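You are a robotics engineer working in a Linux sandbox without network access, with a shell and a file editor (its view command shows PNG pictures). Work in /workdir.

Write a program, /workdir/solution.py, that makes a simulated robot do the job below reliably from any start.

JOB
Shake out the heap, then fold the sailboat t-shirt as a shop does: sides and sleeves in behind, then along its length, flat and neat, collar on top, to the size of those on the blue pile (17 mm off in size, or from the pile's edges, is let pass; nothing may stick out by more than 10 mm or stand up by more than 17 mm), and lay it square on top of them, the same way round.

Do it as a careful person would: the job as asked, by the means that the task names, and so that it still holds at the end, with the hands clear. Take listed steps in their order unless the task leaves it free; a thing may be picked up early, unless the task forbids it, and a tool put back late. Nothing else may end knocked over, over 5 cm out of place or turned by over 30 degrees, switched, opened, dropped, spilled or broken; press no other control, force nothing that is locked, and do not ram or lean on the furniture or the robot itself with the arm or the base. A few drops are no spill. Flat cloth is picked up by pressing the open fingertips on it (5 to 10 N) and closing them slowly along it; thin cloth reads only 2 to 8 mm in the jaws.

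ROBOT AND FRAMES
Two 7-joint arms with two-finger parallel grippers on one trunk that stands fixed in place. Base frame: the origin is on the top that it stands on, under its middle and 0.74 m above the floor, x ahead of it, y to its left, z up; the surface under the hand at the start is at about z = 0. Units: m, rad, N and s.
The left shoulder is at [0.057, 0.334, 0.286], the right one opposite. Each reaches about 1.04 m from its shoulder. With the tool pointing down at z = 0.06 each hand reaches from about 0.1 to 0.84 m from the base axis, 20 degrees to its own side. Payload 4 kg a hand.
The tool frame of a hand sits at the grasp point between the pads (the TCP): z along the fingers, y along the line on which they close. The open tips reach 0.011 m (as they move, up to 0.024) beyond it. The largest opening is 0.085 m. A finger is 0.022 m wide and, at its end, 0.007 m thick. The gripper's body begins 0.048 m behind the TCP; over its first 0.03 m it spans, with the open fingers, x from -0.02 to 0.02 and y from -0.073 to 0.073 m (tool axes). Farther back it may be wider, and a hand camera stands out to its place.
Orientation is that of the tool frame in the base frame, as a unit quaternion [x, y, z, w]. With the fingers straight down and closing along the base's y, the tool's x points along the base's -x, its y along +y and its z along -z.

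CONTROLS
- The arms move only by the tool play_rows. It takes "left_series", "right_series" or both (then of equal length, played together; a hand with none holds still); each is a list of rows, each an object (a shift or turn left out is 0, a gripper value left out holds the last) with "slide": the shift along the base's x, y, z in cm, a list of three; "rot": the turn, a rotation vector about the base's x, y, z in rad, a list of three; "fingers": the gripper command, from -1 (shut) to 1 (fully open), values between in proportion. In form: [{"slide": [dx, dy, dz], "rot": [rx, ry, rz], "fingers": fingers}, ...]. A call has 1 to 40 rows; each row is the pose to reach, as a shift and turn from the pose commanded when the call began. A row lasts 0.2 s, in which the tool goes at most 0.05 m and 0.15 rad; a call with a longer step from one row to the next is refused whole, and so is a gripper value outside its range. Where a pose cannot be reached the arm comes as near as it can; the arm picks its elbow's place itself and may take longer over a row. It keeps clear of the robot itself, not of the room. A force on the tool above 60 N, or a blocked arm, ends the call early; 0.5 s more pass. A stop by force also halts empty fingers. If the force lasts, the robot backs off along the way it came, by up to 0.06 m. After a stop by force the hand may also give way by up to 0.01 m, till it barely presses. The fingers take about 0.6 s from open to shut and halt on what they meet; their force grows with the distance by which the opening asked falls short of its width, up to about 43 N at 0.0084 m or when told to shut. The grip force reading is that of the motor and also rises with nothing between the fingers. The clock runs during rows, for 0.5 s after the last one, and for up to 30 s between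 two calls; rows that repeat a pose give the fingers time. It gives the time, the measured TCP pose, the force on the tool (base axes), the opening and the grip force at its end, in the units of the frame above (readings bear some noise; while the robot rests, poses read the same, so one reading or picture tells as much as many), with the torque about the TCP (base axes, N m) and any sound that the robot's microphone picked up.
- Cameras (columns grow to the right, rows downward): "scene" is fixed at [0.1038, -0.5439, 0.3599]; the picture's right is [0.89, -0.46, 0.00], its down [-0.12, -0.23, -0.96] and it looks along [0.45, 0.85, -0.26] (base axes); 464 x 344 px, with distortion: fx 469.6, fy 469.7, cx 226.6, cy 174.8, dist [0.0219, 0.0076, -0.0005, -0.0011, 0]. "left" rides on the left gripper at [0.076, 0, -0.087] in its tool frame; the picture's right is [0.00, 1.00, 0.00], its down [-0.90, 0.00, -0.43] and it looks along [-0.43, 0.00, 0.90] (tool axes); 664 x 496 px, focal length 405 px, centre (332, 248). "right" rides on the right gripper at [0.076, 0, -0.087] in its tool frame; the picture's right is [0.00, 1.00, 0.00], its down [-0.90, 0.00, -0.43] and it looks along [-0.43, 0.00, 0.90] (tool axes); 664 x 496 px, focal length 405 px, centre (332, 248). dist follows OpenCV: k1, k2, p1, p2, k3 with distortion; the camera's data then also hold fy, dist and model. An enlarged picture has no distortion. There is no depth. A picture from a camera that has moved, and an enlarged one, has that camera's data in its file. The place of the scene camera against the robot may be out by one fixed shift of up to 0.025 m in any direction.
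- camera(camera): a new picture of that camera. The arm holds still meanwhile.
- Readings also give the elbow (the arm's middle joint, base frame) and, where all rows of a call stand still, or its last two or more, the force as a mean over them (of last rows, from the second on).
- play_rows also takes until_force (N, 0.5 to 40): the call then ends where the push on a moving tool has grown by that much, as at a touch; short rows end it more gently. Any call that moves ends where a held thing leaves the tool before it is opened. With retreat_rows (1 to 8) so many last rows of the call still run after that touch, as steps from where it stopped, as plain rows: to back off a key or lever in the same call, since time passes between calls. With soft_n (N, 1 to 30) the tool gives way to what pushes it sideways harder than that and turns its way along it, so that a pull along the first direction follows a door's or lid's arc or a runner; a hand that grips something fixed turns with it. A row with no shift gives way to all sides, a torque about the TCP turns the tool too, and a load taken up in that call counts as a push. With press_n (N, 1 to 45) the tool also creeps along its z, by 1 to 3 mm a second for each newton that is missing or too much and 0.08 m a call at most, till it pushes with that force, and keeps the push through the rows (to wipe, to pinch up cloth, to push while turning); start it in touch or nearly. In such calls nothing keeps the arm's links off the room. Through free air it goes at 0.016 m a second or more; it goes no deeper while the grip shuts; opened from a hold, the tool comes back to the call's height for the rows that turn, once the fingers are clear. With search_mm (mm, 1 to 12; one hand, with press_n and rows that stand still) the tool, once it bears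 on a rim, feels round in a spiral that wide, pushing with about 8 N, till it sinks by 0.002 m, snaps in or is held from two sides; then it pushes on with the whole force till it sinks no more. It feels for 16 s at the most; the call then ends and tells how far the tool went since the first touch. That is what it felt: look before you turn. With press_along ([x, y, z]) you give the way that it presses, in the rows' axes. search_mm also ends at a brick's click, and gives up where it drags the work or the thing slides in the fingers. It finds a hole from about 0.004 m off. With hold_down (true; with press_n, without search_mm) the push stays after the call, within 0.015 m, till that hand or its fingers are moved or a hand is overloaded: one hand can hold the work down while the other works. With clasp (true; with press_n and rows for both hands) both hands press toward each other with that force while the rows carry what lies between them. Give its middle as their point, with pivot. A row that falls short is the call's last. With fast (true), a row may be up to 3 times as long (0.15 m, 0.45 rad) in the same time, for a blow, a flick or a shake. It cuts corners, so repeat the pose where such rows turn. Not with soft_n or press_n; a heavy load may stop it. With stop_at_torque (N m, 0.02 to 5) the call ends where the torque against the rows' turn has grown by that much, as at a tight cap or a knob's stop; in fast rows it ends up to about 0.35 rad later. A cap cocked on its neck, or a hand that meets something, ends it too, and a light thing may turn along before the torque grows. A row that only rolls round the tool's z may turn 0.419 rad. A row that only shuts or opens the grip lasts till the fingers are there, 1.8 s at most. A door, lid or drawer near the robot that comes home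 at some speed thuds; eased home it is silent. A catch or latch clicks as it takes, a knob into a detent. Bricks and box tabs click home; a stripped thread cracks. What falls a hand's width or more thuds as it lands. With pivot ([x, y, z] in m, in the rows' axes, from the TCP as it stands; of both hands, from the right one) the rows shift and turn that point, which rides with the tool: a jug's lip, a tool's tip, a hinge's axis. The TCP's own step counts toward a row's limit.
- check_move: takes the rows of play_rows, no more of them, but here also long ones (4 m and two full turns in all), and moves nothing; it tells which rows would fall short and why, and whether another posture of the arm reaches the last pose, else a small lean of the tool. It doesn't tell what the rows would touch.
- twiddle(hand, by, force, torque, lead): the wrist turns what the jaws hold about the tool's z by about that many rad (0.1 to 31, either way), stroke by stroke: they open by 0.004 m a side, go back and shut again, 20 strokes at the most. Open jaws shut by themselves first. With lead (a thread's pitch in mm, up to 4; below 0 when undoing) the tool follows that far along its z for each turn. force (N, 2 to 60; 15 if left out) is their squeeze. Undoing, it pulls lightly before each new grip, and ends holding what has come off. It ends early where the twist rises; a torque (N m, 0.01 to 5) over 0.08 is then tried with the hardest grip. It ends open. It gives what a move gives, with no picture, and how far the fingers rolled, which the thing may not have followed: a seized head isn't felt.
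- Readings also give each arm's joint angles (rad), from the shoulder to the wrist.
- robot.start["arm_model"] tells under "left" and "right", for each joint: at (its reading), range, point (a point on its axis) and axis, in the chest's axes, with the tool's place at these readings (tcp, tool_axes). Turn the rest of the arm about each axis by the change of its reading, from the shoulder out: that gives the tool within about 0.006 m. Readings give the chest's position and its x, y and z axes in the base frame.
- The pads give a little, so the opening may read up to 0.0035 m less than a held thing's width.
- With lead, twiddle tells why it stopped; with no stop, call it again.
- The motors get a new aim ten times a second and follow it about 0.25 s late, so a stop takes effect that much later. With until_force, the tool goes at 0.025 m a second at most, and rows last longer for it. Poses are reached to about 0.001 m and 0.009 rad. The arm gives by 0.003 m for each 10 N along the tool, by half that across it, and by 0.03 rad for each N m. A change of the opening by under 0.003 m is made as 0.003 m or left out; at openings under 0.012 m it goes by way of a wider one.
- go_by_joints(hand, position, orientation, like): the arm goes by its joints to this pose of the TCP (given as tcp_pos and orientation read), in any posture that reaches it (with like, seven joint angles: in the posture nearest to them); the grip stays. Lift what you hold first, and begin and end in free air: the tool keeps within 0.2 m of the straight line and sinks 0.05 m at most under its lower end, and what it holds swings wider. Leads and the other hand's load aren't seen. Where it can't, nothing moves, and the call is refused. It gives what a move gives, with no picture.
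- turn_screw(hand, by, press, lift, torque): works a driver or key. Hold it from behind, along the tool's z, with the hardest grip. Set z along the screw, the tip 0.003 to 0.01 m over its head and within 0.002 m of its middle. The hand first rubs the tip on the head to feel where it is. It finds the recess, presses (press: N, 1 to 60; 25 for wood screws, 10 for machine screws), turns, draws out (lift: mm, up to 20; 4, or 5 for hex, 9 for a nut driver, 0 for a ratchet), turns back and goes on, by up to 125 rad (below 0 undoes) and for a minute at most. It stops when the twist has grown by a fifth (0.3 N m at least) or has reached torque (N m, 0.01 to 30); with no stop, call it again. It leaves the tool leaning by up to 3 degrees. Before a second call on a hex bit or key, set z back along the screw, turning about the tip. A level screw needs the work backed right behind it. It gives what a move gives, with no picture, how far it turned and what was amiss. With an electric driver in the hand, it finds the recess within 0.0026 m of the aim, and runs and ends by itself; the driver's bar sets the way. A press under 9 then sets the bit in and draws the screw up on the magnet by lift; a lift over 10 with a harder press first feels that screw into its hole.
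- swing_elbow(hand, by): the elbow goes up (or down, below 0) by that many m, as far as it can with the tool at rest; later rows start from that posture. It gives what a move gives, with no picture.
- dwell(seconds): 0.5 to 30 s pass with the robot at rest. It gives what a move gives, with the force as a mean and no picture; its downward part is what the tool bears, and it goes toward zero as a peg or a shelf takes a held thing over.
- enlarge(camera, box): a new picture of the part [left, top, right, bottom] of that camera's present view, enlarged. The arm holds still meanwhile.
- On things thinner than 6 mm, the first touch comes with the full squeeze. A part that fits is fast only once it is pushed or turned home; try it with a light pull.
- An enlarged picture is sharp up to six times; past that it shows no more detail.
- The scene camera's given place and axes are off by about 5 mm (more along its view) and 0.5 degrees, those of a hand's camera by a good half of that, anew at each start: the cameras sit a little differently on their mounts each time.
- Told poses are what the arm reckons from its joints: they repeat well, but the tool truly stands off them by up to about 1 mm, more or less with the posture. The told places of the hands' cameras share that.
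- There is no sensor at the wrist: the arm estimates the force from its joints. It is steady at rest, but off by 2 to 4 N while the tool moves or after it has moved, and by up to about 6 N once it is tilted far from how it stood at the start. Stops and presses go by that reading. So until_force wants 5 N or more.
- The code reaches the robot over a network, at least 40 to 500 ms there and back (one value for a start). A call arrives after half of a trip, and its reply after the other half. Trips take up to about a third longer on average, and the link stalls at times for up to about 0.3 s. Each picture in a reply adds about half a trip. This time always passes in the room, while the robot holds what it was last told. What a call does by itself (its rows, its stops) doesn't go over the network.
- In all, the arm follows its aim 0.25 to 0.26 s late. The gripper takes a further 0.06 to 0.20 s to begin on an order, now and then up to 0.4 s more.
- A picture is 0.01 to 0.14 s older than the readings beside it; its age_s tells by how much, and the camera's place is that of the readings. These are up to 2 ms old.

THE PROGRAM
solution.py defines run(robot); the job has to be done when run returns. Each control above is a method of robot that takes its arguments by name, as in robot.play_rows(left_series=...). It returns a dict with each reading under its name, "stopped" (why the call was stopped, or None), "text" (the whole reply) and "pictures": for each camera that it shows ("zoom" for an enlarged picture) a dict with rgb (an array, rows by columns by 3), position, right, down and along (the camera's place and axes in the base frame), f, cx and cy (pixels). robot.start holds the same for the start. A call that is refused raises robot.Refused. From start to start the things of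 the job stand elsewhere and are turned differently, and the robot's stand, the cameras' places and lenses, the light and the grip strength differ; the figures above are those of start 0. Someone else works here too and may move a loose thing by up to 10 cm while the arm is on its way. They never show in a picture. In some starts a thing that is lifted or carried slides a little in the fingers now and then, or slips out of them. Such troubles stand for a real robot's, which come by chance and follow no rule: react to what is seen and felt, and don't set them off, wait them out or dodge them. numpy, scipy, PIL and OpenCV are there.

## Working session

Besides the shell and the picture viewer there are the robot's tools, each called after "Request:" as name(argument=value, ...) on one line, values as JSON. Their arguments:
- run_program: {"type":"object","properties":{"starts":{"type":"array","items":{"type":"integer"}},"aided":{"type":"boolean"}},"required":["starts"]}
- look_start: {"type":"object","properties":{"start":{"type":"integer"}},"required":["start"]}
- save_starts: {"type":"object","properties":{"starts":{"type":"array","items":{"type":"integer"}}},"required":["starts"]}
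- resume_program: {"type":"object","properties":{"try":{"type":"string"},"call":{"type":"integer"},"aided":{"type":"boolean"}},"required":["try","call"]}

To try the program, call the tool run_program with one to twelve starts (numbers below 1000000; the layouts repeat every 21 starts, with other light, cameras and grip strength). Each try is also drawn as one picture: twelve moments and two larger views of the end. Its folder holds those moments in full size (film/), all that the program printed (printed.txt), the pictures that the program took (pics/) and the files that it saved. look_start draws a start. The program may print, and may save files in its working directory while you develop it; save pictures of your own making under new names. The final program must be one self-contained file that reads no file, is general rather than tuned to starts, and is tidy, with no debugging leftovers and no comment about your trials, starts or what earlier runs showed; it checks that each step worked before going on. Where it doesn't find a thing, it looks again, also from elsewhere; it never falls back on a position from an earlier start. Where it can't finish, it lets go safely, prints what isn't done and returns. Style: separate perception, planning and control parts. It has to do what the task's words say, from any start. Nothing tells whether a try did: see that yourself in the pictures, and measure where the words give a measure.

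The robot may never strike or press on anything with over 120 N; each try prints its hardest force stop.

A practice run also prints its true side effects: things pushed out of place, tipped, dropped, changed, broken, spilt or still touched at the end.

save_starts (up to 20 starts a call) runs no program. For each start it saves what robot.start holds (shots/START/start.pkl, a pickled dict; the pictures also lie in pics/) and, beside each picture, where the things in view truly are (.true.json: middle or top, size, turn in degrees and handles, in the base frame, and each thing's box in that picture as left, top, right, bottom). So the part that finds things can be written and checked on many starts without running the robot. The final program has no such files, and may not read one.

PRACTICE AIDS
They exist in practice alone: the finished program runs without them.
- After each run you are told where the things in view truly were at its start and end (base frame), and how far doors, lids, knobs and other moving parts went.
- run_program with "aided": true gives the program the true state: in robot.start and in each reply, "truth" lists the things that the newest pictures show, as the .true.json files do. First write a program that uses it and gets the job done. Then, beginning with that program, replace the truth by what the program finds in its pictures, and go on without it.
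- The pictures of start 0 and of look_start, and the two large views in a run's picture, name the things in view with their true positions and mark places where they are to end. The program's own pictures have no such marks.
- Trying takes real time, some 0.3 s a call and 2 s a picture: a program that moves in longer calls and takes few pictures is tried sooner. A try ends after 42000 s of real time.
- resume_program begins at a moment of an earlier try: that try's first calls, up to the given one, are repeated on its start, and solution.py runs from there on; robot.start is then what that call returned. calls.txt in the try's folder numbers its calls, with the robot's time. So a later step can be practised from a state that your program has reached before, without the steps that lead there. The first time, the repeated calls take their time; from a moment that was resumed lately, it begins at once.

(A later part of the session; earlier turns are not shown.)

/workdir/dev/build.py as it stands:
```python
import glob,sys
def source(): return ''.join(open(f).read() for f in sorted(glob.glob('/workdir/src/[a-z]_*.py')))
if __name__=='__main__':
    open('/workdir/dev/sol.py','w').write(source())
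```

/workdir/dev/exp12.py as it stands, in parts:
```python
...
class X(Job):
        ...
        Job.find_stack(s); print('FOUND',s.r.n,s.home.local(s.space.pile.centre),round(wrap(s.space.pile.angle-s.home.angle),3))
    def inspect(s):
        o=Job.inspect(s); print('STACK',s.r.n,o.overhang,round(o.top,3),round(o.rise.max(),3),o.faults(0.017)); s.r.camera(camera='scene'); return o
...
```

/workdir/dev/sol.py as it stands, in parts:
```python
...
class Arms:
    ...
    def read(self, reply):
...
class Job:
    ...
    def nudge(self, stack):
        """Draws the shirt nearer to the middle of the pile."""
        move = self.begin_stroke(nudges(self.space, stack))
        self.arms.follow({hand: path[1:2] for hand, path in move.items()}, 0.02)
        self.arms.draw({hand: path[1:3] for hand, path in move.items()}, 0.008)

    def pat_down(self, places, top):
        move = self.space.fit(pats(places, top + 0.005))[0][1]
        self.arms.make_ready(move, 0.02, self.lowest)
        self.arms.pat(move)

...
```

```bash
cd /workdir/dev; cat > variants.py <<'E'
class Enough(Exception): pass
V={}
def patch(sol,X,v): pass
E
python - <<'E'
s=open('exp12.py').read()
s=s.replace("    def inspect(s):","    def nudge(s,st):\n        print('NUDGE',s.r.n,st.offset,round(st.skew,3)); Job.nudge(s,st)\n    def pat_down(s,p,t):\n        print('PAT',s.r.n,len(p)); Job.pat_down(s,p,t)\n    def inspect(s):")
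open('exp12.py','w').write(s)
E
python build.py; cat t16.py; cat mock.py | head -120; (timeout 560 ./py t16.py exp12 507 > /tmp/m507.txt 2>&1 &); timeout 560 ./py t16.py exp12 511 > /tmp/m511.txt 2>&1; sleep 20; tail -n 15 /tmp/m507.txt /tmp/m511.txt; tail -n 25 /tmp/mock507.txt
```

```text
import sys,io,contextlib,traceback,mock,importlib,sol,tables,time,numpy as np
from sol import *
exp=importlib.import_module(sys.argv[1])
def clipx(P,lo,hi): return np.c_[P[:,0].clip(lo,hi),P[:,1]]
SH=mirrored(np.array([[0.161,0],[0.158,0.25],[0.2,0.25],[0.232,0.32],[0.19,0.365],[0.125,0.398],[0.052,0.437]]))
JOB=[None]; init=Job.__init__
def spy(s,r): JOB[0]=s; init(s,r)
Job.__init__=spy
keep=sol.shaken_lie
def cso(step):
    o=keep(step); JOB[0].area=Box(o.outline.mean(0),bearing(o.way),0,0); m.polys=[(JOB[0].area.at(*np.array([[0.155,-0.12],[0.16,0.02],[0.21,0.1],[0.05,0.16],[-0.05,0.16],[-0.21,0.1],[-0.16,0.02],[-0.155,-0.12]]).T),(65,110,150),0.004)]; return o
sol.shaken_lie=cso
pp=Job.push_pile
def push_pile(job,goal):
    old=job.space.pile.centre; pp(job,goal); d=job.space.pile.centre-old; m.pile=dict(m.pile,centre=[*(np.array(m.pile['centre'][:2])+d),0.031])
    if len(m.polys[0])>2 and m.polys[0][2]>0.05: m.polys=[(p[0]+d,*p[1:]) for p in m.polys]
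Job.push_pile=push_pile
sol.relief=lambda views,places:np.full(len(places),0.039 if len(places)>0 else 0)
sol.easier_side=lambda *a:-1; sol.slide_distance=lambda *a:0.0
def hook():
    n=[0]
    def h(s,w0):
        if any(w0[h]<0.001 and s.w[h]>0.01 for h in HANDS):
            job=JOB[0]; i=min(n[0],5); n[0]+=1
            strip=clipx(SH,-0.092,0.092); pk=np.c_[strip[:,0],strip[:,1].clip(0,0.224)-0.02]
            put=lambda P:on_shirt(job.site,*P.T)
            P=[SH,put(SH),put(clipx(SH,-0.09,1)),put(strip),put(pk),job.space.pile.corners()][i]
            s.polys=[(P,(65,110,150),0.054 if i==5 else 0.004)]+([(job.space.pile.corners(-0.06) if i==5 else put(np.array([[.03,.05],[.03,.1],[-.03,.1],[-.03,.05]])),(200,60,60),0.055 if i==5 else 0.016)] if i>=4 else [])
    return h
s=int(sys.argv[2]); m=mock.Mock(s%21,tables.load(s%21),True); m.hook=hook()
c=np.array(m.shirt['own_corners'])[:,:2]; u=unit(c[2]-c[3]); mid=(c[2]+c[3])/2
m.polys=[(np.array([c[2]+0.012*u,mid+0.09*left_of(u)-0.02*u,c[3]-0.022*u,mid-0.09*left_of(u)-0.02*u]),(65,110,150))]
buf=io.StringIO(); t=time.time()
try:
    with contextlib.redirect_stdout(buf): exp.run(m,s)
except Exception: print(traceback.format_exc()[-700:])
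L=buf.getvalue().split('\n')
print(s,'t',round(m.t),'worst',round(m.worst,3),'cpu',round(time.time()-t,1),*[l[:90] for l in L if l.startswith(('ROOM','SITE','Not','The','Start'))],'db',*[l.split()[2] for l in L if l.startswith('PLAN')],'mock',buf.getvalue().count('MOCK'),flush=True)
open(f'/tmp/mock{s}.txt','w').write(buf.getvalue())
"""Kinematic stand-in for the robot: no cloth physics; renders a flat scene."""
import pickle, numpy as np, cv2, sol
from scipy.spatial.transform import Rotation as Rot
import util
class Refused(Exception): pass
class Mock:
    Refused=Refused
    def __init__(s,start,table,verbose=False):
        s.start=pickle.load(open(f'/workdir/shots/{start}/start.pkl','rb')); s.table=table; s.verbose=verbose
        s.shirt,s.pile=util.truth(start); s.t=0; s.log=[]
        s.p={h:np.array(s.start[h+'_tcp_pos']) for h in sol.HANDS}; s.R={h:Rot.from_quat(s.start[h+'_orientation']) for h in sol.HANDS}
        s.roll={h:s.start[h+'_joint angles'][6]*(-1 if h=='left' else 1) for h in sol.HANDS}; s.w={h:0.085 for h in sol.HANDS}
        c=np.array(s.shirt['own_corners']); s.polys=[(np.array([c[2][:2]+(c[2]-c[3])[:2]*0.1,s.shirt['neck'][:2],c[3][:2]+(c[3]-c[2])[:2]*0.1,c[0][:2]]),(65,110,150))]
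        s.start['truth']=[s.shirt,s.pile]; s.hook=None; s.worst=1
    def arm(s,h):
        P=sol.pose_of(s.p[h],s.R[h].as_matrix(),0); a=sol.Postures(h,P); P[3]+=2*np.pi*np.round((s.roll[h]-a.roll[0])/2/np.pi); a=sol.Postures(h,P); s.roll[h]=a.roll[0]; return a
    def reply(s,**k):
        o={'stopped':None,'text':'','t':round(s.t,1),'pictures':{},'truth':[s.shirt,s.pile]}
        for h in sol.HANDS:
            a=s.arm(h); o.update({h+'_tcp_pos':s.p[h].tolist(),h+'_orientation':s.R[h].as_quat().tolist(),h+'_joint angles':a.joints(),h+'_gripper_width':max(s.w[h],0.005),h+'_ft_force':[0,0,0],h+'_elbow':a.elbow[0].tolist(),h+'_gripper_force':10})
        o.update(k); return o
    def play_rows(s,left_series=None,right_series=None,fast=False,**k):
        ser={h:r for h,r in zip(sol.HANDS,(left_series,right_series)) if r}; n=len(next(iter(ser.values())))
        assert 1<=n<=40 and all(len(r)==n for r in ser.values()); assert not(fast and 'press_n' in k)
        import json; json.dumps(ser)
        p0,R0=dict(s.p),dict(s.R); m=3 if fast else 1; w0=dict(s.w)
        for i in range(n):
            for h,rows in ser.items():
                p=p0[h]+np.array(rows[i].get('slide',[0,0,0]))/100; R=Rot.from_rotvec(rows[i].get('rot',[0,0,0]))*R0[h]
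                if np.linalg.norm(p-s.p[h])>0.05*m or (R*s.R[h].inv()).magnitude()>0.15*m: raise AssertionError(f'row {i} too long {np.linalg.norm(p-s.p[h])} {(R*s.R[h].inv()).magnitude()}')
                s.p[h],s.R[h]=p,R
                if 'fingers' in rows[i]: s.w[h]=(rows[i]['fingers']+1)/2*0.085
            A={h:s.arm(h) for h in sol.HANDS}; g=min(sol.arm_gap(A['left'].balls(),A['right'].balls())[0],*[A[h].slack[0] for h in ser])
            s.worst=min(s.worst,g)
            if g<-0.01 and s.verbose: print('  MOCK tight',round(g,3),i,{h:(np.round(s.p[h],2),round(A[h].slack[0],3)) for h in A})
        s.t+=n*0.2+0.7
        if s.hook: s.hook(s,w0)
        return s.reply()
    def go_by_joints(s,hand,position,orientation,like):
        s.p[hand]=np.array(position); s.R[hand]=Rot.from_quat(orientation); s.roll[hand]=like[6]*(-1 if hand=='left' else 1); s.t+=10; return s.reply()
    def check_move(s,left_series=None,right_series=None):
        assert all(len(r)<=40 for r in(left_series,right_series) if r); s.t+=0.25; return {'text':'every row is in reach','stopped':None}
    def swing_elbow(s,hand,by): s.t+=2; return s.reply()
    def dwell(s,seconds): s.t+=seconds; return s.reply()
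    def render(s,h,f,cx,cy):
        A=s.R[h].as_matrix(); ax=sol.CAMERA_AXES@A.T; pos=s.p[h]+A@sol.CAMERA_PLACE
        im=np.zeros((496,664,3),'u1'); im[:]=(120,85,65)
        def fill(P,z,col):
            P=np.asarray(P); P=np.concatenate([np.linspace(a,b,30) for a,b in zip(P,np.roll(P,-1,0))]); d=(np.c_[P,np.full(len(P),z)]-pos)@ax.T; d=d[d[:,2]>0.03]
            if len(d)>2: cv2.fillPoly(im,[np.round((d[:,:2]/d[:,2:]*f+[cx,cy])*16).astype('i4')],col,cv2.LINE_AA,4)
        for w in s.table.walls:
            n=w[:2]; t=sol.left_of(n); o=n*w[2]; fill([o+t,o-t,o-t+n*0.5,o+t+n*0.5],0,(160,160,160))
        fill(s.table.corners,0,(165,135,103))
        b=sol.Box(s.pile['centre'][:2],np.radians(s.pile['yaw']+90),0.18,0.22)
        fill(b.at(np.array([-.088,.088,.09,.06,.05,0,-.05,-.06,-.09]),np.array([-.11,-.11,.088,.098,.11,.1,.11,.098,.088])),0.031,(110,145,160))
        for P,col,*z in s.polys: fill(P,z[0] if z else 0.004,col)
        return {'rgb':im,'position':pos,'right':ax[0],'down':ax[1],'along':ax[2],'f':f,'cx':cx,'cy':cy}
    def camera(s,camera): s.t+=0.3; return {'pictures':{camera:s.render(camera,404.7,332,248) if camera!='scene' else None},'truth':[s.shirt,s.pile]}
    def enlarge(s,camera,box):
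        assert box[0]>=0 and box[1]>=0 and box[2]<=664 and box[3]<=496,box
        k=664/(box[2]-box[0]); s.t+=0.3; return {'pictures':{'zoom':s.render(camera,404.7*k,(332-box[0])*k,(248-box[1])*k)},'truth':[s.shirt,s.pile]}
def table_of(s):
    import glob
    fs=sorted(glob.glob(f'/workdir/runs/006_start{s%21}/pics/*.png'))[3:7]
    vs=[sol.View(util.loadpic(f)) for f in fs]; wood=[vs[2].wood_colour(),vs[3].wood_colour()]
    return sol.Table([v.balance(wood[i%2]) for i,v in enumerate(vs)])
==> /tmp/m507.txt <==

==> /tmp/m511.txt <==
511 t 210 worst 0.002 cpu 121.6 ROOM 0 [0. 0.] heap 265 85 SITE [ 0.42 -0.12] 6.1086523819801535 The shirt lies folded on the pile. db 4.4 0.0 0.0 0.0 0.0 2 mock 0
#212 enlarge n=0 {'camera': 'right', 'box': [159, 116, 508, 377]} real=0 t=None
STACK 212 [-0.001 -0.001 -0.    -0.003] 0.039 0.0 []
#213 camera n=0 {'camera': 'scene'} real=0 t=None
OP firm x 0.016 angle -0.0
#214 check_move n=10 {} real=0 t=None
#215 play_rows n=10 {} real=0 t=262.9 l:[0.462, 0.411, 0.364] w=0.0850 g=10 F=[0, 0, 0] q=[-0.2, 0.2, 0.0, 1.4, 0.0, 1.5, -0.0] e=[0.15, 0.35, 0.7] r:[0.339, 0.237, 0.126] w=0.0850 g=10 F=[0, 0, 0] q=[1.1, 0.9, 0.0, 1.0, -0.0, 1.2, -0.9] e=[0.21, -0.03, 0.54]
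#216 check_move n=6 {} real=0 t=None
STROKE 0.0 0 ['right']
#217 check_move n=4 {} real=0 t=None
#218 play_rows n=4 {} real=0 t=264.9 r:[0.339, 0.237, 0.066] w=0.0850 g=10 F=[0, 0, 0] q=[1.1, 1.0, 0.0, 1.1, -0.0, 1.1, -0.9] e=[0.22, -0.01, 0.52]
#219 play_rows n=7 {'press_n': 7.0, 'press_along': [0, 0, -1]} real=0 t=267.0 r:[0.323, 0.233, 0.066] w=0.0850 g=10 F=[0, 0, 0] q=[1.1, 1.0, 0.0, 1.1, -0.0, 1.1, -0.9] e=[0.21, -0.02, 0.53]
#220 check_move n=1 {} real=0 t=None
#221 play_rows n=1 {} real=0 t=268.1 r:[0.323, 0.233, 0.106] w=0.0850 g=10 F=[0, 0, 0] q=[1.1, 0.9, 0.0, 1.1, -0.0, 1.2, -0.9] e=[0.2, -0.03, 0.54]
#222 check_move n=11 {} real=0 t=None
#223 play_rows n=11 {} real=0 t=271.3 l:[0.462, 0.411, 0.364] w=0.0850 g=10 F=[0, 0, 0] q=[-0.2, 0.2, 0.0, 1.4, 0.0, 1.5, -0.0] e=[0.15, 0.35, 0.7] r:[0.343, 0.171, 0.438] w=0.0850 g=10 F=[0, 0, 0] q=[1.1, 0.4, 0.0, 0.9, 0.2, 1.5, -1.1] e=[0.13, -0.17, 0.67]
#224 dwell n=0 {'seconds': 0.5} real=0 t=271.8
#225 enlarge n=0 {'camera': 'right', 'box': [142, 12, 530, 302]} real=0 t=None
#226 check_move n=3 {} real=0 t=None
#227 play_rows n=3 {} real=0 t=273.6 l:[0.462, 0.411, 0.364] w=0.0850 g=10 F=[0, 0, 0] q=[-0.2, 0.2, 0.0, 1.4, 0.0, 1.5, -0.0] e=[0.15, 0.35, 0.7] r:[0.453, 0.171, 0.438] w=0.0850 g=10 F=[0, 0, 0] q=[1.0, 0.6, 0.0, 0.6, 0.1, 1.6, -0.9] e=[0.2, -0.13, 0.63]
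#228 dwell n=0 {'seconds': 0.5} real=0 t=274.1
#229 enlarge n=0 {'camera': 'right', 'box': [159, 116, 508, 377]} real=0 t=None
STACK 229 [-0.001 -0.001 -0.    -0.003] 0.039 0.0 []
#230 camera n=0 {'camera': 'scene'} real=0 t=None
ENOUGH
done 18:37:55
```

```bash
cd /workdir/dev; cat /tmp/m507.txt; sed -i 's/job.space.pile.corners()\]\[i\]/job.space.pile.corners()+float(os.environ.get("OFF",0))*np.array([0.7,0.7])][i]/; s/^import sys,io/import os,sys,io/' t16.py; (OFF=0.013 timeout 570 ./py t16.py exp12 516 > /tmp/m516.txt 2>&1 &) ; OFF=-0.013 timeout 560 ./py t16.py exp12 511; sleep 100; cat /tmp/m516.txt /tmp/m507.txt; grep -v '^#' /tmp/mock511.txt | tail -12
```

```text
507 t 203 worst -0.001 cpu 147.3 ROOM 0 [0. 0.] heap 282 105 SITE [ 0.47 -0.11] 1.7453292519943295 The shirt lies folded on the pile. db 4.6 0.0 0.0 0.0 2.0 0 mock 0
511 t 230 worst 0.002 cpu 113.6 ROOM 0 [0. 0.] heap 265 79 SITE [ 0.42 -0.12] 6.1086523819801535 The shirt lies folded on the pile. db 4.4 0.0 0.0 0.0 0.0 2 mock 0
516 t 220 worst -0.01 cpu 190.5 ROOM 0 [0. 0.] heap 277 157 SITE [ 0.49 -0.12] 1.5707963267948966 The shirt lies folded on the pile. db 3.1 0.0 0.0 0.0 0.0 0 mock 0
507 t 203 worst -0.001 cpu 147.3 ROOM 0 [0. 0.] heap 282 105 SITE [ 0.47 -0.11] 1.7453292519943295 The shirt lies folded on the pile. db 4.6 0.0 0.0 0.0 2.0 0 mock 0
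PILE 124 [0.345 0.228] -1.956 0.1885 0.2278 0.042
SEEN 130 True 0.0396 True
PACKET [-0.    -0.127] 0.0011972812962035562 0.18289081345524177 0.22173375143389906
PLAN 133 2 {'left': (array([ 0.415, -0.046,  0.004,  1.597,  0.3  ,  0.008]), array([0.32 , 0.341, 0.06 , 2.957, 0.15 , 0.371]), np.float64(0.65)), 'right': (array([ 0.391, -0.187,  0.004, -1.944,  0.279, -0.11 ]), array([ 0.442,  0.292,  0.06 , -0.585, -0.274, -0.054]), np.float64(0.28))}
JAWS 5.0/10 5.0/10
HELD 5.0/10 5.0/10
DID True 142 20:03:32
STACK 152 [ 0.004 -0.005  0.011 -0.013] 0.039 0.0 []
NUDGE 153 [0.005 0.012] 0.0
STACK 171 [ 0.003 -0.004  0.01  -0.011] 0.039 0.0 []
The shirt lies folded on the pile.
done 20:03:36
```

Request:
run_program(starts=[516,517,518,519,520,521,522,523,524,525,526,527])

```text
start 516: the program ran to its end; ended at 299 s after 173 calls; force stops 0; side effects: none; picture: runs/026_start516/film.png
truly, at the start (base frame, m): sailboat t-shirt middle [0.646, -0.05, 0.032], its own corners (two of the hem, then the upper outer ends) [[0.725, -0.05, 0.001], [0.652, -0.054, 0.001], [0.601, 0.051, 0.001], [0.696, -0.13, 0.001]], the middle of its top edge [0.563, -0.023, 0.005], 21% lying open; folded t-shirt middle [0.521, 0.256, 0.031], turned -174.0 degrees; folded t-shirt middle [0.529, 0.244, 0.01], turned -177.0 degrees
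truly, at the end (base frame, m): sailboat t-shirt middle [0.518, 0.263, 0.055], its own corners (two of the hem, then the upper outer ends) [[0.536, 0.186, 0.054], [0.498, 0.182, 0.052], [0.494, 0.228, 0.051], [0.548, 0.261, 0.051]], the middle of its top edge [0.525, 0.142, 0.042], 27% lying open; folded t-shirt middle [0.521, 0.256, 0.031], turned -174.0 degrees; folded t-shirt middle [0.529, 0.244, 0.01], turned -177.0 degrees

start 517: the program ran to its end; ended at 494 s after 254 calls; force stops 0; side effects: none; picture: runs/026_start517/film.png
truly, at the start (base frame, m): sailboat t-shirt middle [0.507, -0.057, 0.032], its own corners (two of the hem, then the upper outer ends) [[0.586, -0.067, 0.001], [0.513, -0.061, 0.001], [0.478, 0.05, 0.001], [0.546, -0.143, 0.001]], the middle of its top edge [0.429, -0.018, 0.005], 21% lying open; folded t-shirt middle [0.292, 0.247, 0.031], turned -165.0 degrees; folded t-shirt middle [0.304, 0.237, 0.01], turned -168.0 degrees
truly, at the end (base frame, m): sailboat t-shirt middle [0.289, 0.26, 0.055], its own corners (two of the hem, then the upper outer ends) [[0.311, 0.186, 0.052], [0.282, 0.169, 0.051], [0.271, 0.222, 0.051], [0.354, 0.295, 0.046]], the middle of its top edge [0.337, 0.153, 0.048], 26% lying open; folded t-shirt middle [0.292, 0.247, 0.031], turned -165.0 degrees; folded t-shirt middle [0.304, 0.237, 0.01], turned -168.0 degrees

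start 518: the program ran to its end; ended at 468 s after 239 calls; force stops 0; side effects: none; picture: runs/026_start518/film.png
truly, at the start (base frame, m): sailboat t-shirt middle [0.5, -0.03, 0.032], its own corners (two of the hem, then the upper outer ends) [[0.577, -0.01, 0.001], [0.507, -0.032, 0.001], [0.432, 0.057, 0.001], [0.569, -0.094, 0.001]], the middle of its top edge [0.413, -0.024, 0.005], 20% lying open; folded t-shirt middle [0.246, 0.138, 0.031], turned -152.0 degrees; folded t-shirt middle [0.25, 0.132, 0.01], turned -155.0 degrees
truly, at the end (base frame, m): sailboat t-shirt middle [0.245, 0.164, 0.055], its own corners (two of the hem, then the upper outer ends) [[0.299, 0.094, 0.051], [0.265, 0.076, 0.052], [0.168, 0.123, 0.057], [0.29, 0.165, 0.058]], the middle of its top edge [0.288, 0.058, 0.043], 27% lying open; folded t-shirt middle [0.251, 0.154, 0.031], turned -154.0 degrees; folded t-shirt middle [0.251, 0.144, 0.01], turned -155.0 degrees

start 519: the program ran to its end; ended at 443 s after 244 calls; force stops 0; side effects: none; picture: runs/026_start519/film.png
truly, at the start (base frame, m): sailboat t-shirt middle [0.644, -0.038, 0.032], its own corners (two of the hem, then the upper outer ends) [[0.723, -0.032, 0.001], [0.651, -0.042, 0.001], [0.592, 0.059, 0.001], [0.701, -0.114, 0.001]], the middle of its top edge [0.56, -0.018, 0.005], 20% lying open; folded t-shirt middle [0.441, 0.162, 0.031], turned -169.0 degrees; folded t-shirt middle [0.453, 0.151, 0.01], turned -172.0 degrees
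truly, at the end (base frame, m): sailboat t-shirt middle [0.419, 0.182, 0.055], its own corners (two of the hem, then the upper outer ends) [[0.44, 0.1, 0.051], [0.415, 0.098, 0.056], [0.432, 0.178, 0.061], [0.458, 0.179, 0.06]], the middle of its top edge [0.445, 0.072, 0.044], 27% lying open

start 520: the program ran to its end; ended at 534 s after 295 calls; force stops 0; side effects: none; picture: runs/026_start520/film.png
truly, at the start (base frame, m): sailboat t-shirt middle [0.382, -0.281, 0.032], its own corners (two of the hem, then the upper outer ends) [[0.454, -0.314, 0.001], [0.386, -0.287, 0.001], [0.385, -0.171, 0.001], [0.394, -0.375, 0.001]], the middle of its top edge [0.319, -0.221, 0.005], 21% lying open; folded t-shirt middle [0.496, 0.022, 0.031], turned 144.0 degrees; folded t-shirt middle [0.496, 0.006, 0.01], turned 142.0 degrees
truly, at the end (base frame, m): sailboat t-shirt middle [0.495, 0.054, 0.055], its own corners (two of the hem, then the upper outer ends) [[0.469, -0.03, 0.053], [0.449, -0.022, 0.055], [0.457, 0.078, 0.056], [0.586, 0.011, 0.048]], the middle of its top edge [0.407, -0.032, 0.051], 28% lying open; folded t-shirt middle [0.496, 0.043, 0.031], turned 148.0 degrees; folded t-shirt middle [0.493, 0.033, 0.01], turned 146.0 degrees

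start 521: the program ran to its end; ended at 324 s after 224 calls; force stops 0; side effects: none; picture: runs/026_start521/film.png
truly, at the start (base frame, m): sailboat t-shirt middle [0.275, -0.418, 0.032], its own corners (two of the hem, then the upper outer ends) [[0.276, -0.497, 0.001], [0.271, -0.424, 0.001], [0.375, -0.372, 0.001], [0.196, -0.47, 0.001]], the middle of its top edge [0.301, -0.335, 0.005], 21% lying open; folded t-shirt middle [0.572, -0.204, 0.031], turned 97.0 degrees; folded t-shirt middle [0.56, -0.213, 0.01], turned 94.0 degrees
truly, at the end (base frame, m): sailboat t-shirt middle [0.584, -0.198, 0.055], its own corners (two of the hem, then the upper outer ends) [[0.503, -0.21, 0.051], [0.502, -0.188, 0.051], [0.589, -0.141, 0.05], [0.582, -0.202, 0.053]], the middle of its top edge [0.469, -0.201, 0.043], 28% lying open; folded t-shirt middle [0.572, -0.204, 0.031], turned 97.0 degrees

start 522: the program ran to its end; ended at 381 s after 176 calls; force stops 0; side effects: none; picture: runs/026_start522/film.png
truly, at the start (base frame, m): sailboat t-shirt middle [0.62, -0.055, 0.032], its own corners (two of the hem, then the upper outer ends) [[0.699, -0.048, 0.001], [0.627, -0.059, 0.001], [0.567, 0.041, 0.001], [0.678, -0.13, 0.001]], the middle of its top edge [0.536, -0.036, 0.005], 21% lying open; folded t-shirt middle [0.437, 0.267, 0.031], turned 176.0 degrees; folded t-shirt middle [0.436, 0.257, 0.01], turned 173.0 degrees
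truly, at the end (base frame, m): sailboat t-shirt middle [0.435, 0.281, 0.055], its own corners (two of the hem, then the upper outer ends) [[0.442, 0.207, 0.057], [0.405, 0.204, 0.051], [0.403, 0.265, 0.051], [0.492, 0.269, 0.051]], the middle of its top edge [0.419, 0.163, 0.043], 28% lying open; folded t-shirt middle [0.437, 0.267, 0.031], turned 176.0 degrees

start 523: the program ran to its end; ended at 400 s after 236 calls; force stops 0; side effects: none; picture: runs/026_start523/film.png
truly, at the start (base frame, m): sailboat t-shirt middle [0.478, 0.224, 0.032], its own corners (two of the hem, then the upper outer ends) [[0.535, 0.278, 0.001], [0.485, 0.226, 0.001], [0.376, 0.268, 0.001], [0.569, 0.2, 0.001]], the middle of its top edge [0.399, 0.188, 0.005], 21% lying open; folded t-shirt middle [0.21, 0.199, 0.031], turned -144.0 degrees; folded t-shirt middle [0.214, 0.19, 0.01], turned -147.0 degrees
truly, at the end (base frame, m): sailboat t-shirt middle [0.2, 0.219, 0.053], its own corners (two of the hem, then the upper outer ends) [[0.266, 0.181, 0.052], [0.251, 0.165, 0.058], [0.158, 0.174, 0.049], [0.217, 0.218, 0.047]], the middle of its top edge [0.242, 0.099, 0.043], 26% lying open; folded t-shirt middle [0.2, 0.177, 0.031], turned -154.0 degrees; folded t-shirt middle [0.21, 0.176, 0.01], turned -154.0 degrees

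start 524: the program ran to its end; ended at 482 s after 271 calls; force stops 0; side effects: none; picture: runs/026_start524/film.png
truly, at the start (base frame, m): sailboat t-shirt middle [0.343, -0.383, 0.032], its own corners (two of the hem, then the upper outer ends) [[0.406, -0.43, 0.001], [0.345, -0.39, 0.001], [0.368, -0.275, 0.001], [0.336, -0.477, 0.001]], the middle of its top edge [0.293, -0.312, 0.005], 20% lying open; folded t-shirt middle [0.368, -0.031, 0.031], turned 144.0 degrees; folded t-shirt middle [0.368, -0.047, 0.01], turned 141.0 degrees
truly, at the end (base frame, m): sailboat t-shirt middle [0.373, -0.017, 0.055], its own corners (two of the hem, then the upper outer ends) [[0.331, -0.092, 0.053], [0.322, -0.075, 0.051], [0.356, -0.019, 0.052], [0.433, -0.038, 0.057]], the middle of its top edge [0.317, -0.127, 0.042], 26% lying open; folded t-shirt middle [0.366, -0.023, 0.031], turned 147.0 degrees; folded t-shirt middle [0.361, -0.035, 0.01], turned 146.0 degrees

start 525: the program ran to its end; ended at 467 s after 262 calls; force stops 0; side effects: none; picture: runs/026_start525/film.png
truly, at the start (base frame, m): sailboat t-shirt middle [0.446, -0.018, 0.032], its own corners (two of the hem, then the upper outer ends) [[0.524, -0.003, 0.001], [0.453, -0.02, 0.001], [0.385, 0.074, 0.001], [0.51, -0.087, 0.001]], the middle of its top edge [0.36, -0.006, 0.005], 21% lying open; folded t-shirt middle [0.266, 0.206, 0.031], turned -165.0 degrees; folded t-shirt middle [0.278, 0.196, 0.01], turned -168.0 degrees
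truly, at the end (base frame, m): sailboat t-shirt middle [0.261, 0.24, 0.055], its own corners (two of the hem, then the upper outer ends) [[0.308, 0.165, 0.052], [0.247, 0.165, 0.057], [0.251, 0.234, 0.053], [0.343, 0.248, 0.052]], the middle of its top edge [0.297, 0.125, 0.043], 28% lying open; folded t-shirt middle [0.263, 0.227, 0.031], turned -166.0 degrees; folded t-shirt middle [0.272, 0.222, 0.01], turned -167.0 degrees

start 526: the program ran to its end; ended at 525 s after 243 calls; force stops 0; side effects: none; picture: runs/026_start526/film.png
truly, at the start (base frame, m): sailboat t-shirt middle [0.372, -0.062, 0.032], its own corners (two of the hem, then the upper outer ends) [[0.451, -0.067, 0.001], [0.378, -0.066, 0.001], [0.335, 0.042, 0.001], [0.417, -0.145, 0.001]], the middle of its top edge [0.292, -0.029, 0.005], 21% lying open; folded t-shirt middle [0.321, 0.262, 0.031], turned -176.0 degrees; folded t-shirt middle [0.328, 0.25, 0.01], turned -179.0 degrees
truly, at the end (base frame, m): sailboat t-shirt middle [0.319, 0.267, 0.055], its own corners (two of the hem, then the upper outer ends) [[0.35, 0.189, 0.051], [0.216, 0.205, 0.052], [0.315, 0.25, 0.058], [0.358, 0.258, 0.06]], the middle of its top edge [0.317, 0.153, 0.043], 29% lying open; folded t-shirt middle [0.328, 0.25, 0.01], turned -179.0 degrees

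start 527: the program ran to its end; ended at 494 s after 218 calls; force stops 0; side effects: none; picture: runs/026_start527/film.png
truly, at the start (base frame, m): sailboat t-shirt middle [0.579, -0.032, 0.032], its own corners (two of the hem, then the upper outer ends) [[0.658, -0.039, 0.001], [0.585, -0.036, 0.001], [0.544, 0.073, 0.001], [0.622, -0.116, 0.001]], the middle of its top edge [0.499, 0.003, 0.005], 21% lying open; folded t-shirt middle [0.35, 0.158, 0.031], turned 153.0 degrees; folded t-shirt middle [0.354, 0.149, 0.01], turned 151.0 degrees
truly, at the end (base frame, m): sailboat t-shirt middle [0.356, 0.186, 0.055], its own corners (two of the hem, then the upper outer ends) [[0.354, 0.104, 0.053], [0.33, 0.118, 0.055], [0.35, 0.177, 0.054], [0.406, 0.128, 0.056]], the middle of its top edge [0.299, 0.087, 0.043], 30% lying open; folded t-shirt middle [0.347, 0.176, 0.031], turned 155.0 degrees; folded t-shirt middle [0.354, 0.17, 0.01], turned 153.0 degrees
```

```bash
cd /workdir; mkdir -p keep; for d in runs/026_start*; do cp -al $d keep/ 2>/dev/null; done; for s in $(seq 516 527); do echo "== $s L$((s%21))"; grep -E '^(ROOM|STRIP|PACKET|STACK|NUDGE|PAT|TUCK|OPEN|Not|The|Start|Back|MOVED|FOUND|Trace)' runs/026_start$s/log.txt | cut -c1-130; done; cat dev/v12.py
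```

```text
== 516 L12
ROOM 0 [0. 0.] heap 302 974
STRIP [ 0.001 -0.004] -0.0075275856438068445 0.17499915401732086 0.44226747645605446 [array([0.08 , 0.084, 0.085, 0.087, 0.087, 0.
PACKET [-0.008 -0.175] 0.037814717885903626 0.18167187378206218 0.2134278787647726
STACK 156 [ 0.006 -0.009  0.006 -0.007] 0.067 0.015 []
PAT 157 1
STACK 172 [ 0.006 -0.008  0.005 -0.006] 0.067 0.011 []
The shirt lies folded on the pile.
== 517 L13
ROOM 0 [0. 0.] heap 304 495
STRIP [-0.001 -0.012] -0.005449513657058702 0.16817917771026386 0.4360159104747522 [array([0.072, 0.079, 0.082, 0.083, 0.082, 0.08
PACKET [-0.008 -0.172] -0.09435596061132934 0.18371491305304216 0.232994952751826
STACK 203 [ 0.007 -0.018  0.012 -0.021] 0.07 0.01 ['it is not square on the pile']
NUDGE 204 [0.013 0.017] -0.015
STACK 220 [ 0.001 -0.009 -0.014 -0.001] 0.069 0.009 []
NUDGE 221 [ 0.005 -0.007] -0.024
STACK 237 [-0.006 -0.007 -0.007 -0.004] 0.068 0.009 []
PAT 238 1
STACK 253 [-0.006 -0.006 -0.008 -0.004] 0.068 0.007 []
The shirt lies folded on the pile.
== 518 L14
ROOM 1 [-0.198 -0.001] heap 304 1054
STRIP [ 0.007 -0.001] 0.021591117453338526 0.172491455072781 0.44417774343495064 [array([0.089, 0.091, 0.09 , 0.088, 0.086, 0.087,
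PACKET [-0.004 -0.176] 0.08146305119839692 0.18651232012613211 0.20448006743138808
STACK 189 [-0.005 -0.003  0.005 -0.01 ] 0.076 0.006 []
NUDGE 190 [-0.001  0.007] -0.016
STACK 206 [ 0.001 -0.003 -0.005 -0.002] 0.074 0.009 []
PAT 207 1
STACK 225 [ 0.001 -0.003 -0.005 -0.002] 0.073 0.007 []
FOUND 239 [-0.014 -0.01 ] -0.04
The shirt lies folded on the pile.
== 519 L15
ROOM 2 [ 0.053 -0.095] heap 301 1851
STRIP [-0.003 -0.004] 0.0010797089735179455 0.17513249834782155 0.4393306830259609 [array([0.076, 0.081, 0.081, 0.083, 0.082, 0.08
PACKET [-0.011 -0.178] 0.021639040331971948 0.18839522420695642 0.2213857902882515
STACK 189 [ 0.002  0.    -0.013 -0.004] 0.063 0.014 ['it is not the size of the pile']
PAT 190 1
STACK 207 [ 0.002  0.001 -0.012 -0.003] 0.063 0.009 []
FOUND 217 [ 0.064 -0.006] -0.017
FOUND 226 [ 0.023 -0.014] 0.044
FOUND 235 [ 0.018 -0.018] 0.037
FOUND 244 [ 0.018 -0.018] 0.037
The shirt lies folded on the pile.
== 520 L16
ROOM 2 [ 0.205 -0.045] heap 328 1821
STRIP [ 0.    -0.004] -0.0011203033399178608 0.17206808428999554 0.4477226227841176 [array([0.079, 0.082, 0.085, 0.086, 0.084, 0.0
PACKET [-0.008 -0.175] 0.022329623872122006 0.1825785082431794 0.2329621855575541
STACK 233 [-0.001  0.006  0.013 -0.015] 0.071 0.011 []
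NUDGE 234 [-0.004  0.014] 0.138
STACK 253 [ 0.007  0.003 -0.004 -0.003] 0.064 0.012 []
PAT 254 1
STACK 269 [ 0.007  0.003 -0.003 -0.003] 0.062 0.011 []
FOUND 283 [ 0.205 -0.004] 0.069
FOUND 295 [ 0.013 -0.016] 0.056
The shirt lies folded on the pile.
== 521 L17
ROOM 0 [0. 0.] heap 299 1210
STRIP [ 0.007 -0.008] -0.022106178114878805 0.18089451187803463 0.4438922611460956 [array([0.086, 0.088, 0.091, 0.093, 0.093, 0.09
PACKET [ 0.003 -0.175] -0.045771651943793845 0.18989053805571948 0.22006027679443685
STACK 201 [ 0.008  0.    -0.003 -0.003] 0.066 0.013 []
PAT 202 1
STACK 223 [ 0.008 -0.    -0.003 -0.003] 0.066 0.01 []
The shirt lies folded on the pile.
== 522 L18
ROOM 0 [0. 0.] heap 298 939
STRIP [-0.    -0.004] -0.023529601241980558 0.17926835576181627 0.4434916860101462 [array([0.079, 0.083, 0.085, 0.089, 0.089, 0.09
PACKET [-0.001 -0.177] -0.01520170327889847 0.1894531669146844 0.22735789658792926
STACK 175 [ 0.009 -0.005 -0.005 -0.002] 0.069 0.007 []
The shirt lies folded on the pile.
== 523 L19
ROOM 0 [0. 0.] heap 307 628
STRIP [0.015 0.003] -0.04540007819408398 0.17025863405535419 0.43101795900100925 [array([0.089, 0.093, 0.097, 0.098, 0.098, 0.098,
PACKET [-0.006 -0.184] -0.03937369320600759 0.1772175711156772 0.22744199393393177
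STACK 168 [-0.023  0.003  0.006  0.001] 0.064 0.016 ['it is not the size of the pile', 'it is not square on the pile']
NUDGE 169 [-0.013  0.002] -0.0
STACK 185 [-0.018 -0.005  0.008 -0.001] 0.062 0.019 ['it is not the size of the pile', 'it is not square on the pile', 'a part of 
NUDGE 186 [-0.007  0.004] -0.005
STACK 202 [ 0.001 -0.009  0.007  0.001] 0.064 0.018 ['a part of it stands up']
PAT 203 1
STACK 218 [ 0.002 -0.009  0.007  0.003] 0.064 0.012 []
PAT 219 1
STACK 235 [ 0.001 -0.009  0.007  0.002] 0.063 0.01 []
The shirt lies folded on the pile.
== 524 L20
ROOM 1 [ 0.2   -0.002] heap 318 1901
STRIP [-0.014 -0.   ] 0.014345988313162028 0.16241427052637286 0.4423738220406482 [array([0.07 , 0.067, 0.065, 0.062, 0.064, 0.063
PACKET [-0.005 -0.176] 0.053725428093363004 0.16702319687533415 0.22609005264600052
STACK 235 [-0.008 -0.007 -0.009 -0.004] 0.069 0.008 []
NUDGE 236 [-0.001 -0.003] 0.066
STACK 253 [-0.009 -0.008  0.001 -0.008] 0.067 0.008 ['it is not the size of the pile']
FOUND 271 [ 0.003 -0.   ] 0.063
Not done: the shirt is on the pile, but it is not the size of the pile.
== 525 L0
ROOM 2 [-0.143 -0.056] heap 304 972
STRIP [-0.001 -0.011] 0.024284905552956815 0.17209807750401973 0.4432425581842018 [array([0.08 , 0.084, 0.087, 0.085, 0.083, 0.081
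PACKET [ 0.002 -0.182] 0.05390895755749803 0.18094131419928372 0.22964853231610244
STACK 200 [ 0.014 -0.023 -0.004 -0.007] 0.065 0.011 ['it is not square on the pile']
NUDGE 201 [0.018 0.001] -0.072
STACK 221 [ 0.003 -0.001  0.003 -0.006] 0.065 0.009 []
PAT 222 1
STACK 239 [ 0.003 -0.001  0.003 -0.005] 0.062 0.007 []
FOUND 249 [-0.142 -0.015] 0.048
FOUND 262 [-0.005 -0.024] 0.009
The shirt lies folded on the pile.
== 526 L1
ROOM 0 [0. 0.] heap 299 253
STRIP [-0.003 -0.011] 0.06982672321658034 0.20073174108902375 0.44137431721586573 [array([0.086, 0.086, 0.085, 0.083, 0.082, 0.082
PACKET [-0.013 -0.175] 0.15501687757339333 0.19214211553118962 0.1994652212433018
STACK 202 [ 0.004  0.011  0.007 -0.014] 0.07 0.011 []
NUDGE 203 [-0.003  0.011] 0.02
STACK 220 [ 0.009  0.007  0.002 -0.006] 0.067 0.01 []
PAT 221 1
STACK 242 [ 0.009  0.008  0.002 -0.006] 0.068 0.007 []
The shirt lies folded on the pile.
== 527 L2
ROOM 1 [ 0.009 -0.151] heap 307 1540
STRIP [ 0.01  -0.011] 0.06014881688546936 0.18789109770275936 0.43643994190673774 [array([0.095, 0.098, 0.098, 0.096, 0.092, 0.092
PACKET [-0.013 -0.178] 0.07702862803452204 0.19366609653281233 0.22905886147337223
STACK 175 [ 0.021 -0.007  0.011 -0.009] 0.063 0.012 ['it is not square on the pile']
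NUDGE 176 [0.014 0.01 ] -0.052
STACK 192 [ 0.009  0.007 -0.001 -0.006] 0.064 0.011 []
PAT 193 1
STACK 208 [ 0.01   0.006  0.001 -0.006] 0.065 0.009 []
FOUND 218 [ 0.007 -0.014] 0.064
The shirt lies folded on the pile.
import sys
from runview import *
ims=[]
for d in sorted(sum((glob.glob(f'/workdir/runs/{b}_start*') for b in sys.argv[1:]),[])):
    try: r=Run(os.path.basename(d))
    except Exception: continue
    if not r.g('STACK') or not r.at('STACK',-1,2): continue
    p=nums([x for x in r.g('PILE') if x[1]<r.g('STACK')[0][1]][-1][2]); pile=Box(p[1:3],p[3],0,0); res=0.0011
    ims.append(label(mark(pic(r.at('STACK',-1,2)[0],pile,0.125,0.14,res,0.059),0.125,0.14,res,0.0945,-0.1145,0.1145),r.name[1:3]+' '+str(r.start)+' L%d'%(r.start%21)))
cv2.imwrite('/workdir/view/a.png',grid(ims,7))
```

```bash
cd /workdir/dev; sed -i 's/grid(ims,7)/grid(ims,6)/; s/res=0.0011/res=0.0009/' v12.py; ./py v12.py 026; cat v14.py; cat runview.py
```

```text
import sys
from runview import *
b=sys.argv[1]; rows=[[],[],[]]
def frame(r):
    body=r.body
    for s in r.g('SLID')[:1]: w=nums(s[2]); body=Box(body.at(w[1],w[2]),body.angle+w[3],0,0)
    v=nums(r.g('STRIP')[0][2]); return Box(body.at(v[0],v[1]),body.angle+v[2],v[3],v[4])
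def planned(r,after,im,box,hx,hy,res,end=False):
    pl=[x for x in r.g('PLAN') if x[1]>=after][0][2]; v=[nums(t) for t in re.findall(r'array\(\[([^\]]*)\]',pl)]
    for p,c in zip((v[1],v[3]) if end else (v[0],v[2]),((0,0,255),(0,255,0))):
        q=box.local(np.array(p[:2])); P=lambda a:(int((a[0]+hx)/res),int((hy-a[1])/res))
        d=box.local(box.centre+along(p[3]+np.pi/2))*(0.004 if end else 0.0255); cv2.line(im,P(q-d),P(q+d),c,1); cv2.circle(im,P(q+d),3,c,1); cv2.circle(im,P(q-d),3,c,1)
    return [x for x in r.g('JAWS') if x[1]>=after][0][2][5:]
res=0.0007 if len(sys.argv)<=6 else 0.0011
for s in sys.argv[2:]:
    r=Run(f'{b}_start{s}'); st=frame(r); e=r.g('STRIP')[0]
    box=Box(st.at(0,0.13),st.angle,0,0); im=pic(r.at('STRIP')[0],box,0.125,0.11,res,0.008); t=planned(r,e[1],im,box,0.125,0.11,res); rows[0].append(label(im,f'{s} {t}'))
    box=Box(st.at(0,-0.175),st.angle,0,0); im=pic(r.at('PACKET')[0],box,0.125,0.135,res,0.016); planned(r,e[1],im,box,0.125,0.135,res,True)
    rows[1].append(mark(im,0.125,0.135,res,st.width/2,0.175-st.length/2,0.14))
    if r.g('STACK'):
        p=nums([x for x in r.g('PILE') if x[1]<r.g('STACK')[0][1]][-1][2]); pile=Box(p[1:3],p[3]+np.pi,0,0)
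        rows[2].append(mark(pic(r.at('STACK',0,2)[0],pile,0.125,0.135,res,0.059),0.125,0.135,res,0.0945,-0.1145,0.1145))
    else: rows[2].append(rows[1][-1]*0)
cv2.imwrite('/workdir/view/a.png',np.vstack([np.hstack(x) for x in rows]))
import re,sys,glob,os,numpy as np,cv2
from sol import *
from stereo import warp,truepile,heights,show
from top import loadpic
def nums(t): return [float(x) for x in re.findall(r'-?\d+\.?\d*(?:e[-+]?\d+)?',t)]
class Run:
    def __init__(s,name):
        s.name=name; s.dir=f'/workdir/runs/{name}'; s.L=open(s.dir+'/log.txt').read().split('\n'); s.start=int(name.split('start')[-1])
        s.zoom={}; fs=sorted(glob.glob(s.dir+'/pics/*zoom.png'),key=lambda f:int(os.path.basename(f).split('_')[0])); ns=[int(l.split()[0][1:]) for l in s.L if l.startswith('#') and ' enlarge ' in l]
        s.zoom=dict(zip(ns,fs)); s.ev=[]; n=0
        for l in s.L:
            if l.startswith('#'): n=int(l.split()[0][1:])
            elif l and l.split()[0].isupper(): s.ev.append((l.split()[0],n,l))
        g=lambda k:[e for e in s.ev if e[0]==k]; s.g=g
        if g('SITE'): v=nums(g('SITE')[0][2]); s.site=Box(v[:2],v[2],0.32,0.44)
        if g('BODY'): b=nums(g('BODY')[0][2]); s.body=Box(s.site.at(b[0],b[1]),s.site.angle+b[2],b[3],b[4])
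        s.pile=truepile(s.start)
    def last(s,n,k=1): return [s.zoom[m] for m in sorted(s.zoom) if m<=n][-k:]
    def at(s,key,i=0,k=1): e=s.g(key); return s.last(e[i][1],k) if e else None
def pic(f,box,hx,hy,res=0.001,z=0.006):
    W,H=int(2*hx/res),int(2*hy/res)
    if f is None: return np.zeros((H,W,3),'u1')
    p=loadpic(f); im=warp(p,p['rgb'],box,hx,hy,res,z)[:,:,::-1].astype('f4'); return np.clip(im*125/np.median(im[im.sum(2)>0]),0,255).astype('u1').copy()
def mark(im,hx,hy,res,x,y0,y1,col=(255,255,255)):
    P=lambda a,b:(int(round((a+hx)/res)),int(round((hy-b)/res))); cv2.rectangle(im,P(-x,y1),P(x,y0),col,1); return im
def label(im,t): cv2.putText(im,str(t),(3,14),0,0.5,(0,255,255),1); return im
def grid(ims,n):
    ims=ims+[np.zeros_like(ims[0])]*(-len(ims)%n); return np.vstack([np.hstack(ims[i:i+n]) for i in range(0,len(ims),n)])
def view_of(r,f):
    if not hasattr(r,'wood'):
        fs=sorted(glob.glob(r.dir+'/pics/*.png'),key=lambda f:int(os.path.basename(f).split('_')[0])); fs=[f for f in fs if int(os.path.basename(f).split('_')[0])>0]
        r.wood={h:View(loadpic([f for f in fs if h in os.path.basename(f)][0])).wood_colour() for h in HANDS}
        r.hand=dict(zip(r.zoom.values(),[re.search("'camera': '(\\w+)",l).group(1) for l in r.L if l.startswith('#') and ' enlarge ' in l]))
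    return View(loadpic(f)).balance(r.wood[r.hand[f]])
def pile_at(r,n):
    p=nums([x for x in r.g('PILE') if x[1]<=n][-1][2]); return Box(p[1:3],*p[3:7])
def cloth_at(r,n,z):
    import tables
    return Cloth(view_of(r,r.last(n)[0]),tables.load(r.start%21),pile_at(r,n),z)
if __name__=='__main__':
    b,what=sys.argv[1:3]; R=[Run(f'{b}_start{s}') for s in sys.argv[3:]]; ims=[]
    for r in R:
        if what=='flat' and r.g('BODY'): ims.append(label(pic(r.at('BODY')[0],r.body,0.26,0.25,0.0015),r.start))
        if what=='strip' and r.g('STRIP'): ims.append(label(mark(pic(r.at('STRIP')[0],r.body,0.14,0.25,0.001,0.01),0.14,0.25,0.001,0.0945,-0.22,0.22),r.start))
        if what=='packet' and r.g('PACKET'): ims.append(label(mark(pic(r.at('PACKET')[0],Box(r.body.at(0,0.107),r.body.angle,0,0),0.14,0.15,0.0008,0.014),0.14,0.15,0.0008,0.0945,-0.1145,0.1145),r.start))
        if what in('final','first') and r.g('STACK'): ims.append(label(mark(pic(r.at('STACK',-1 if what=='final' else 0,2)[0],r.pile,0.14,0.16,0.0008,0.056),0.14,0.16,0.0008,0.0945,-0.1145,0.1145),r.start))
    cv2.imwrite('/workdir/view/a.png',grid(ims,{'strip':6}.get(what,5 if len(ims) in(5,9,10) else 4)))
```

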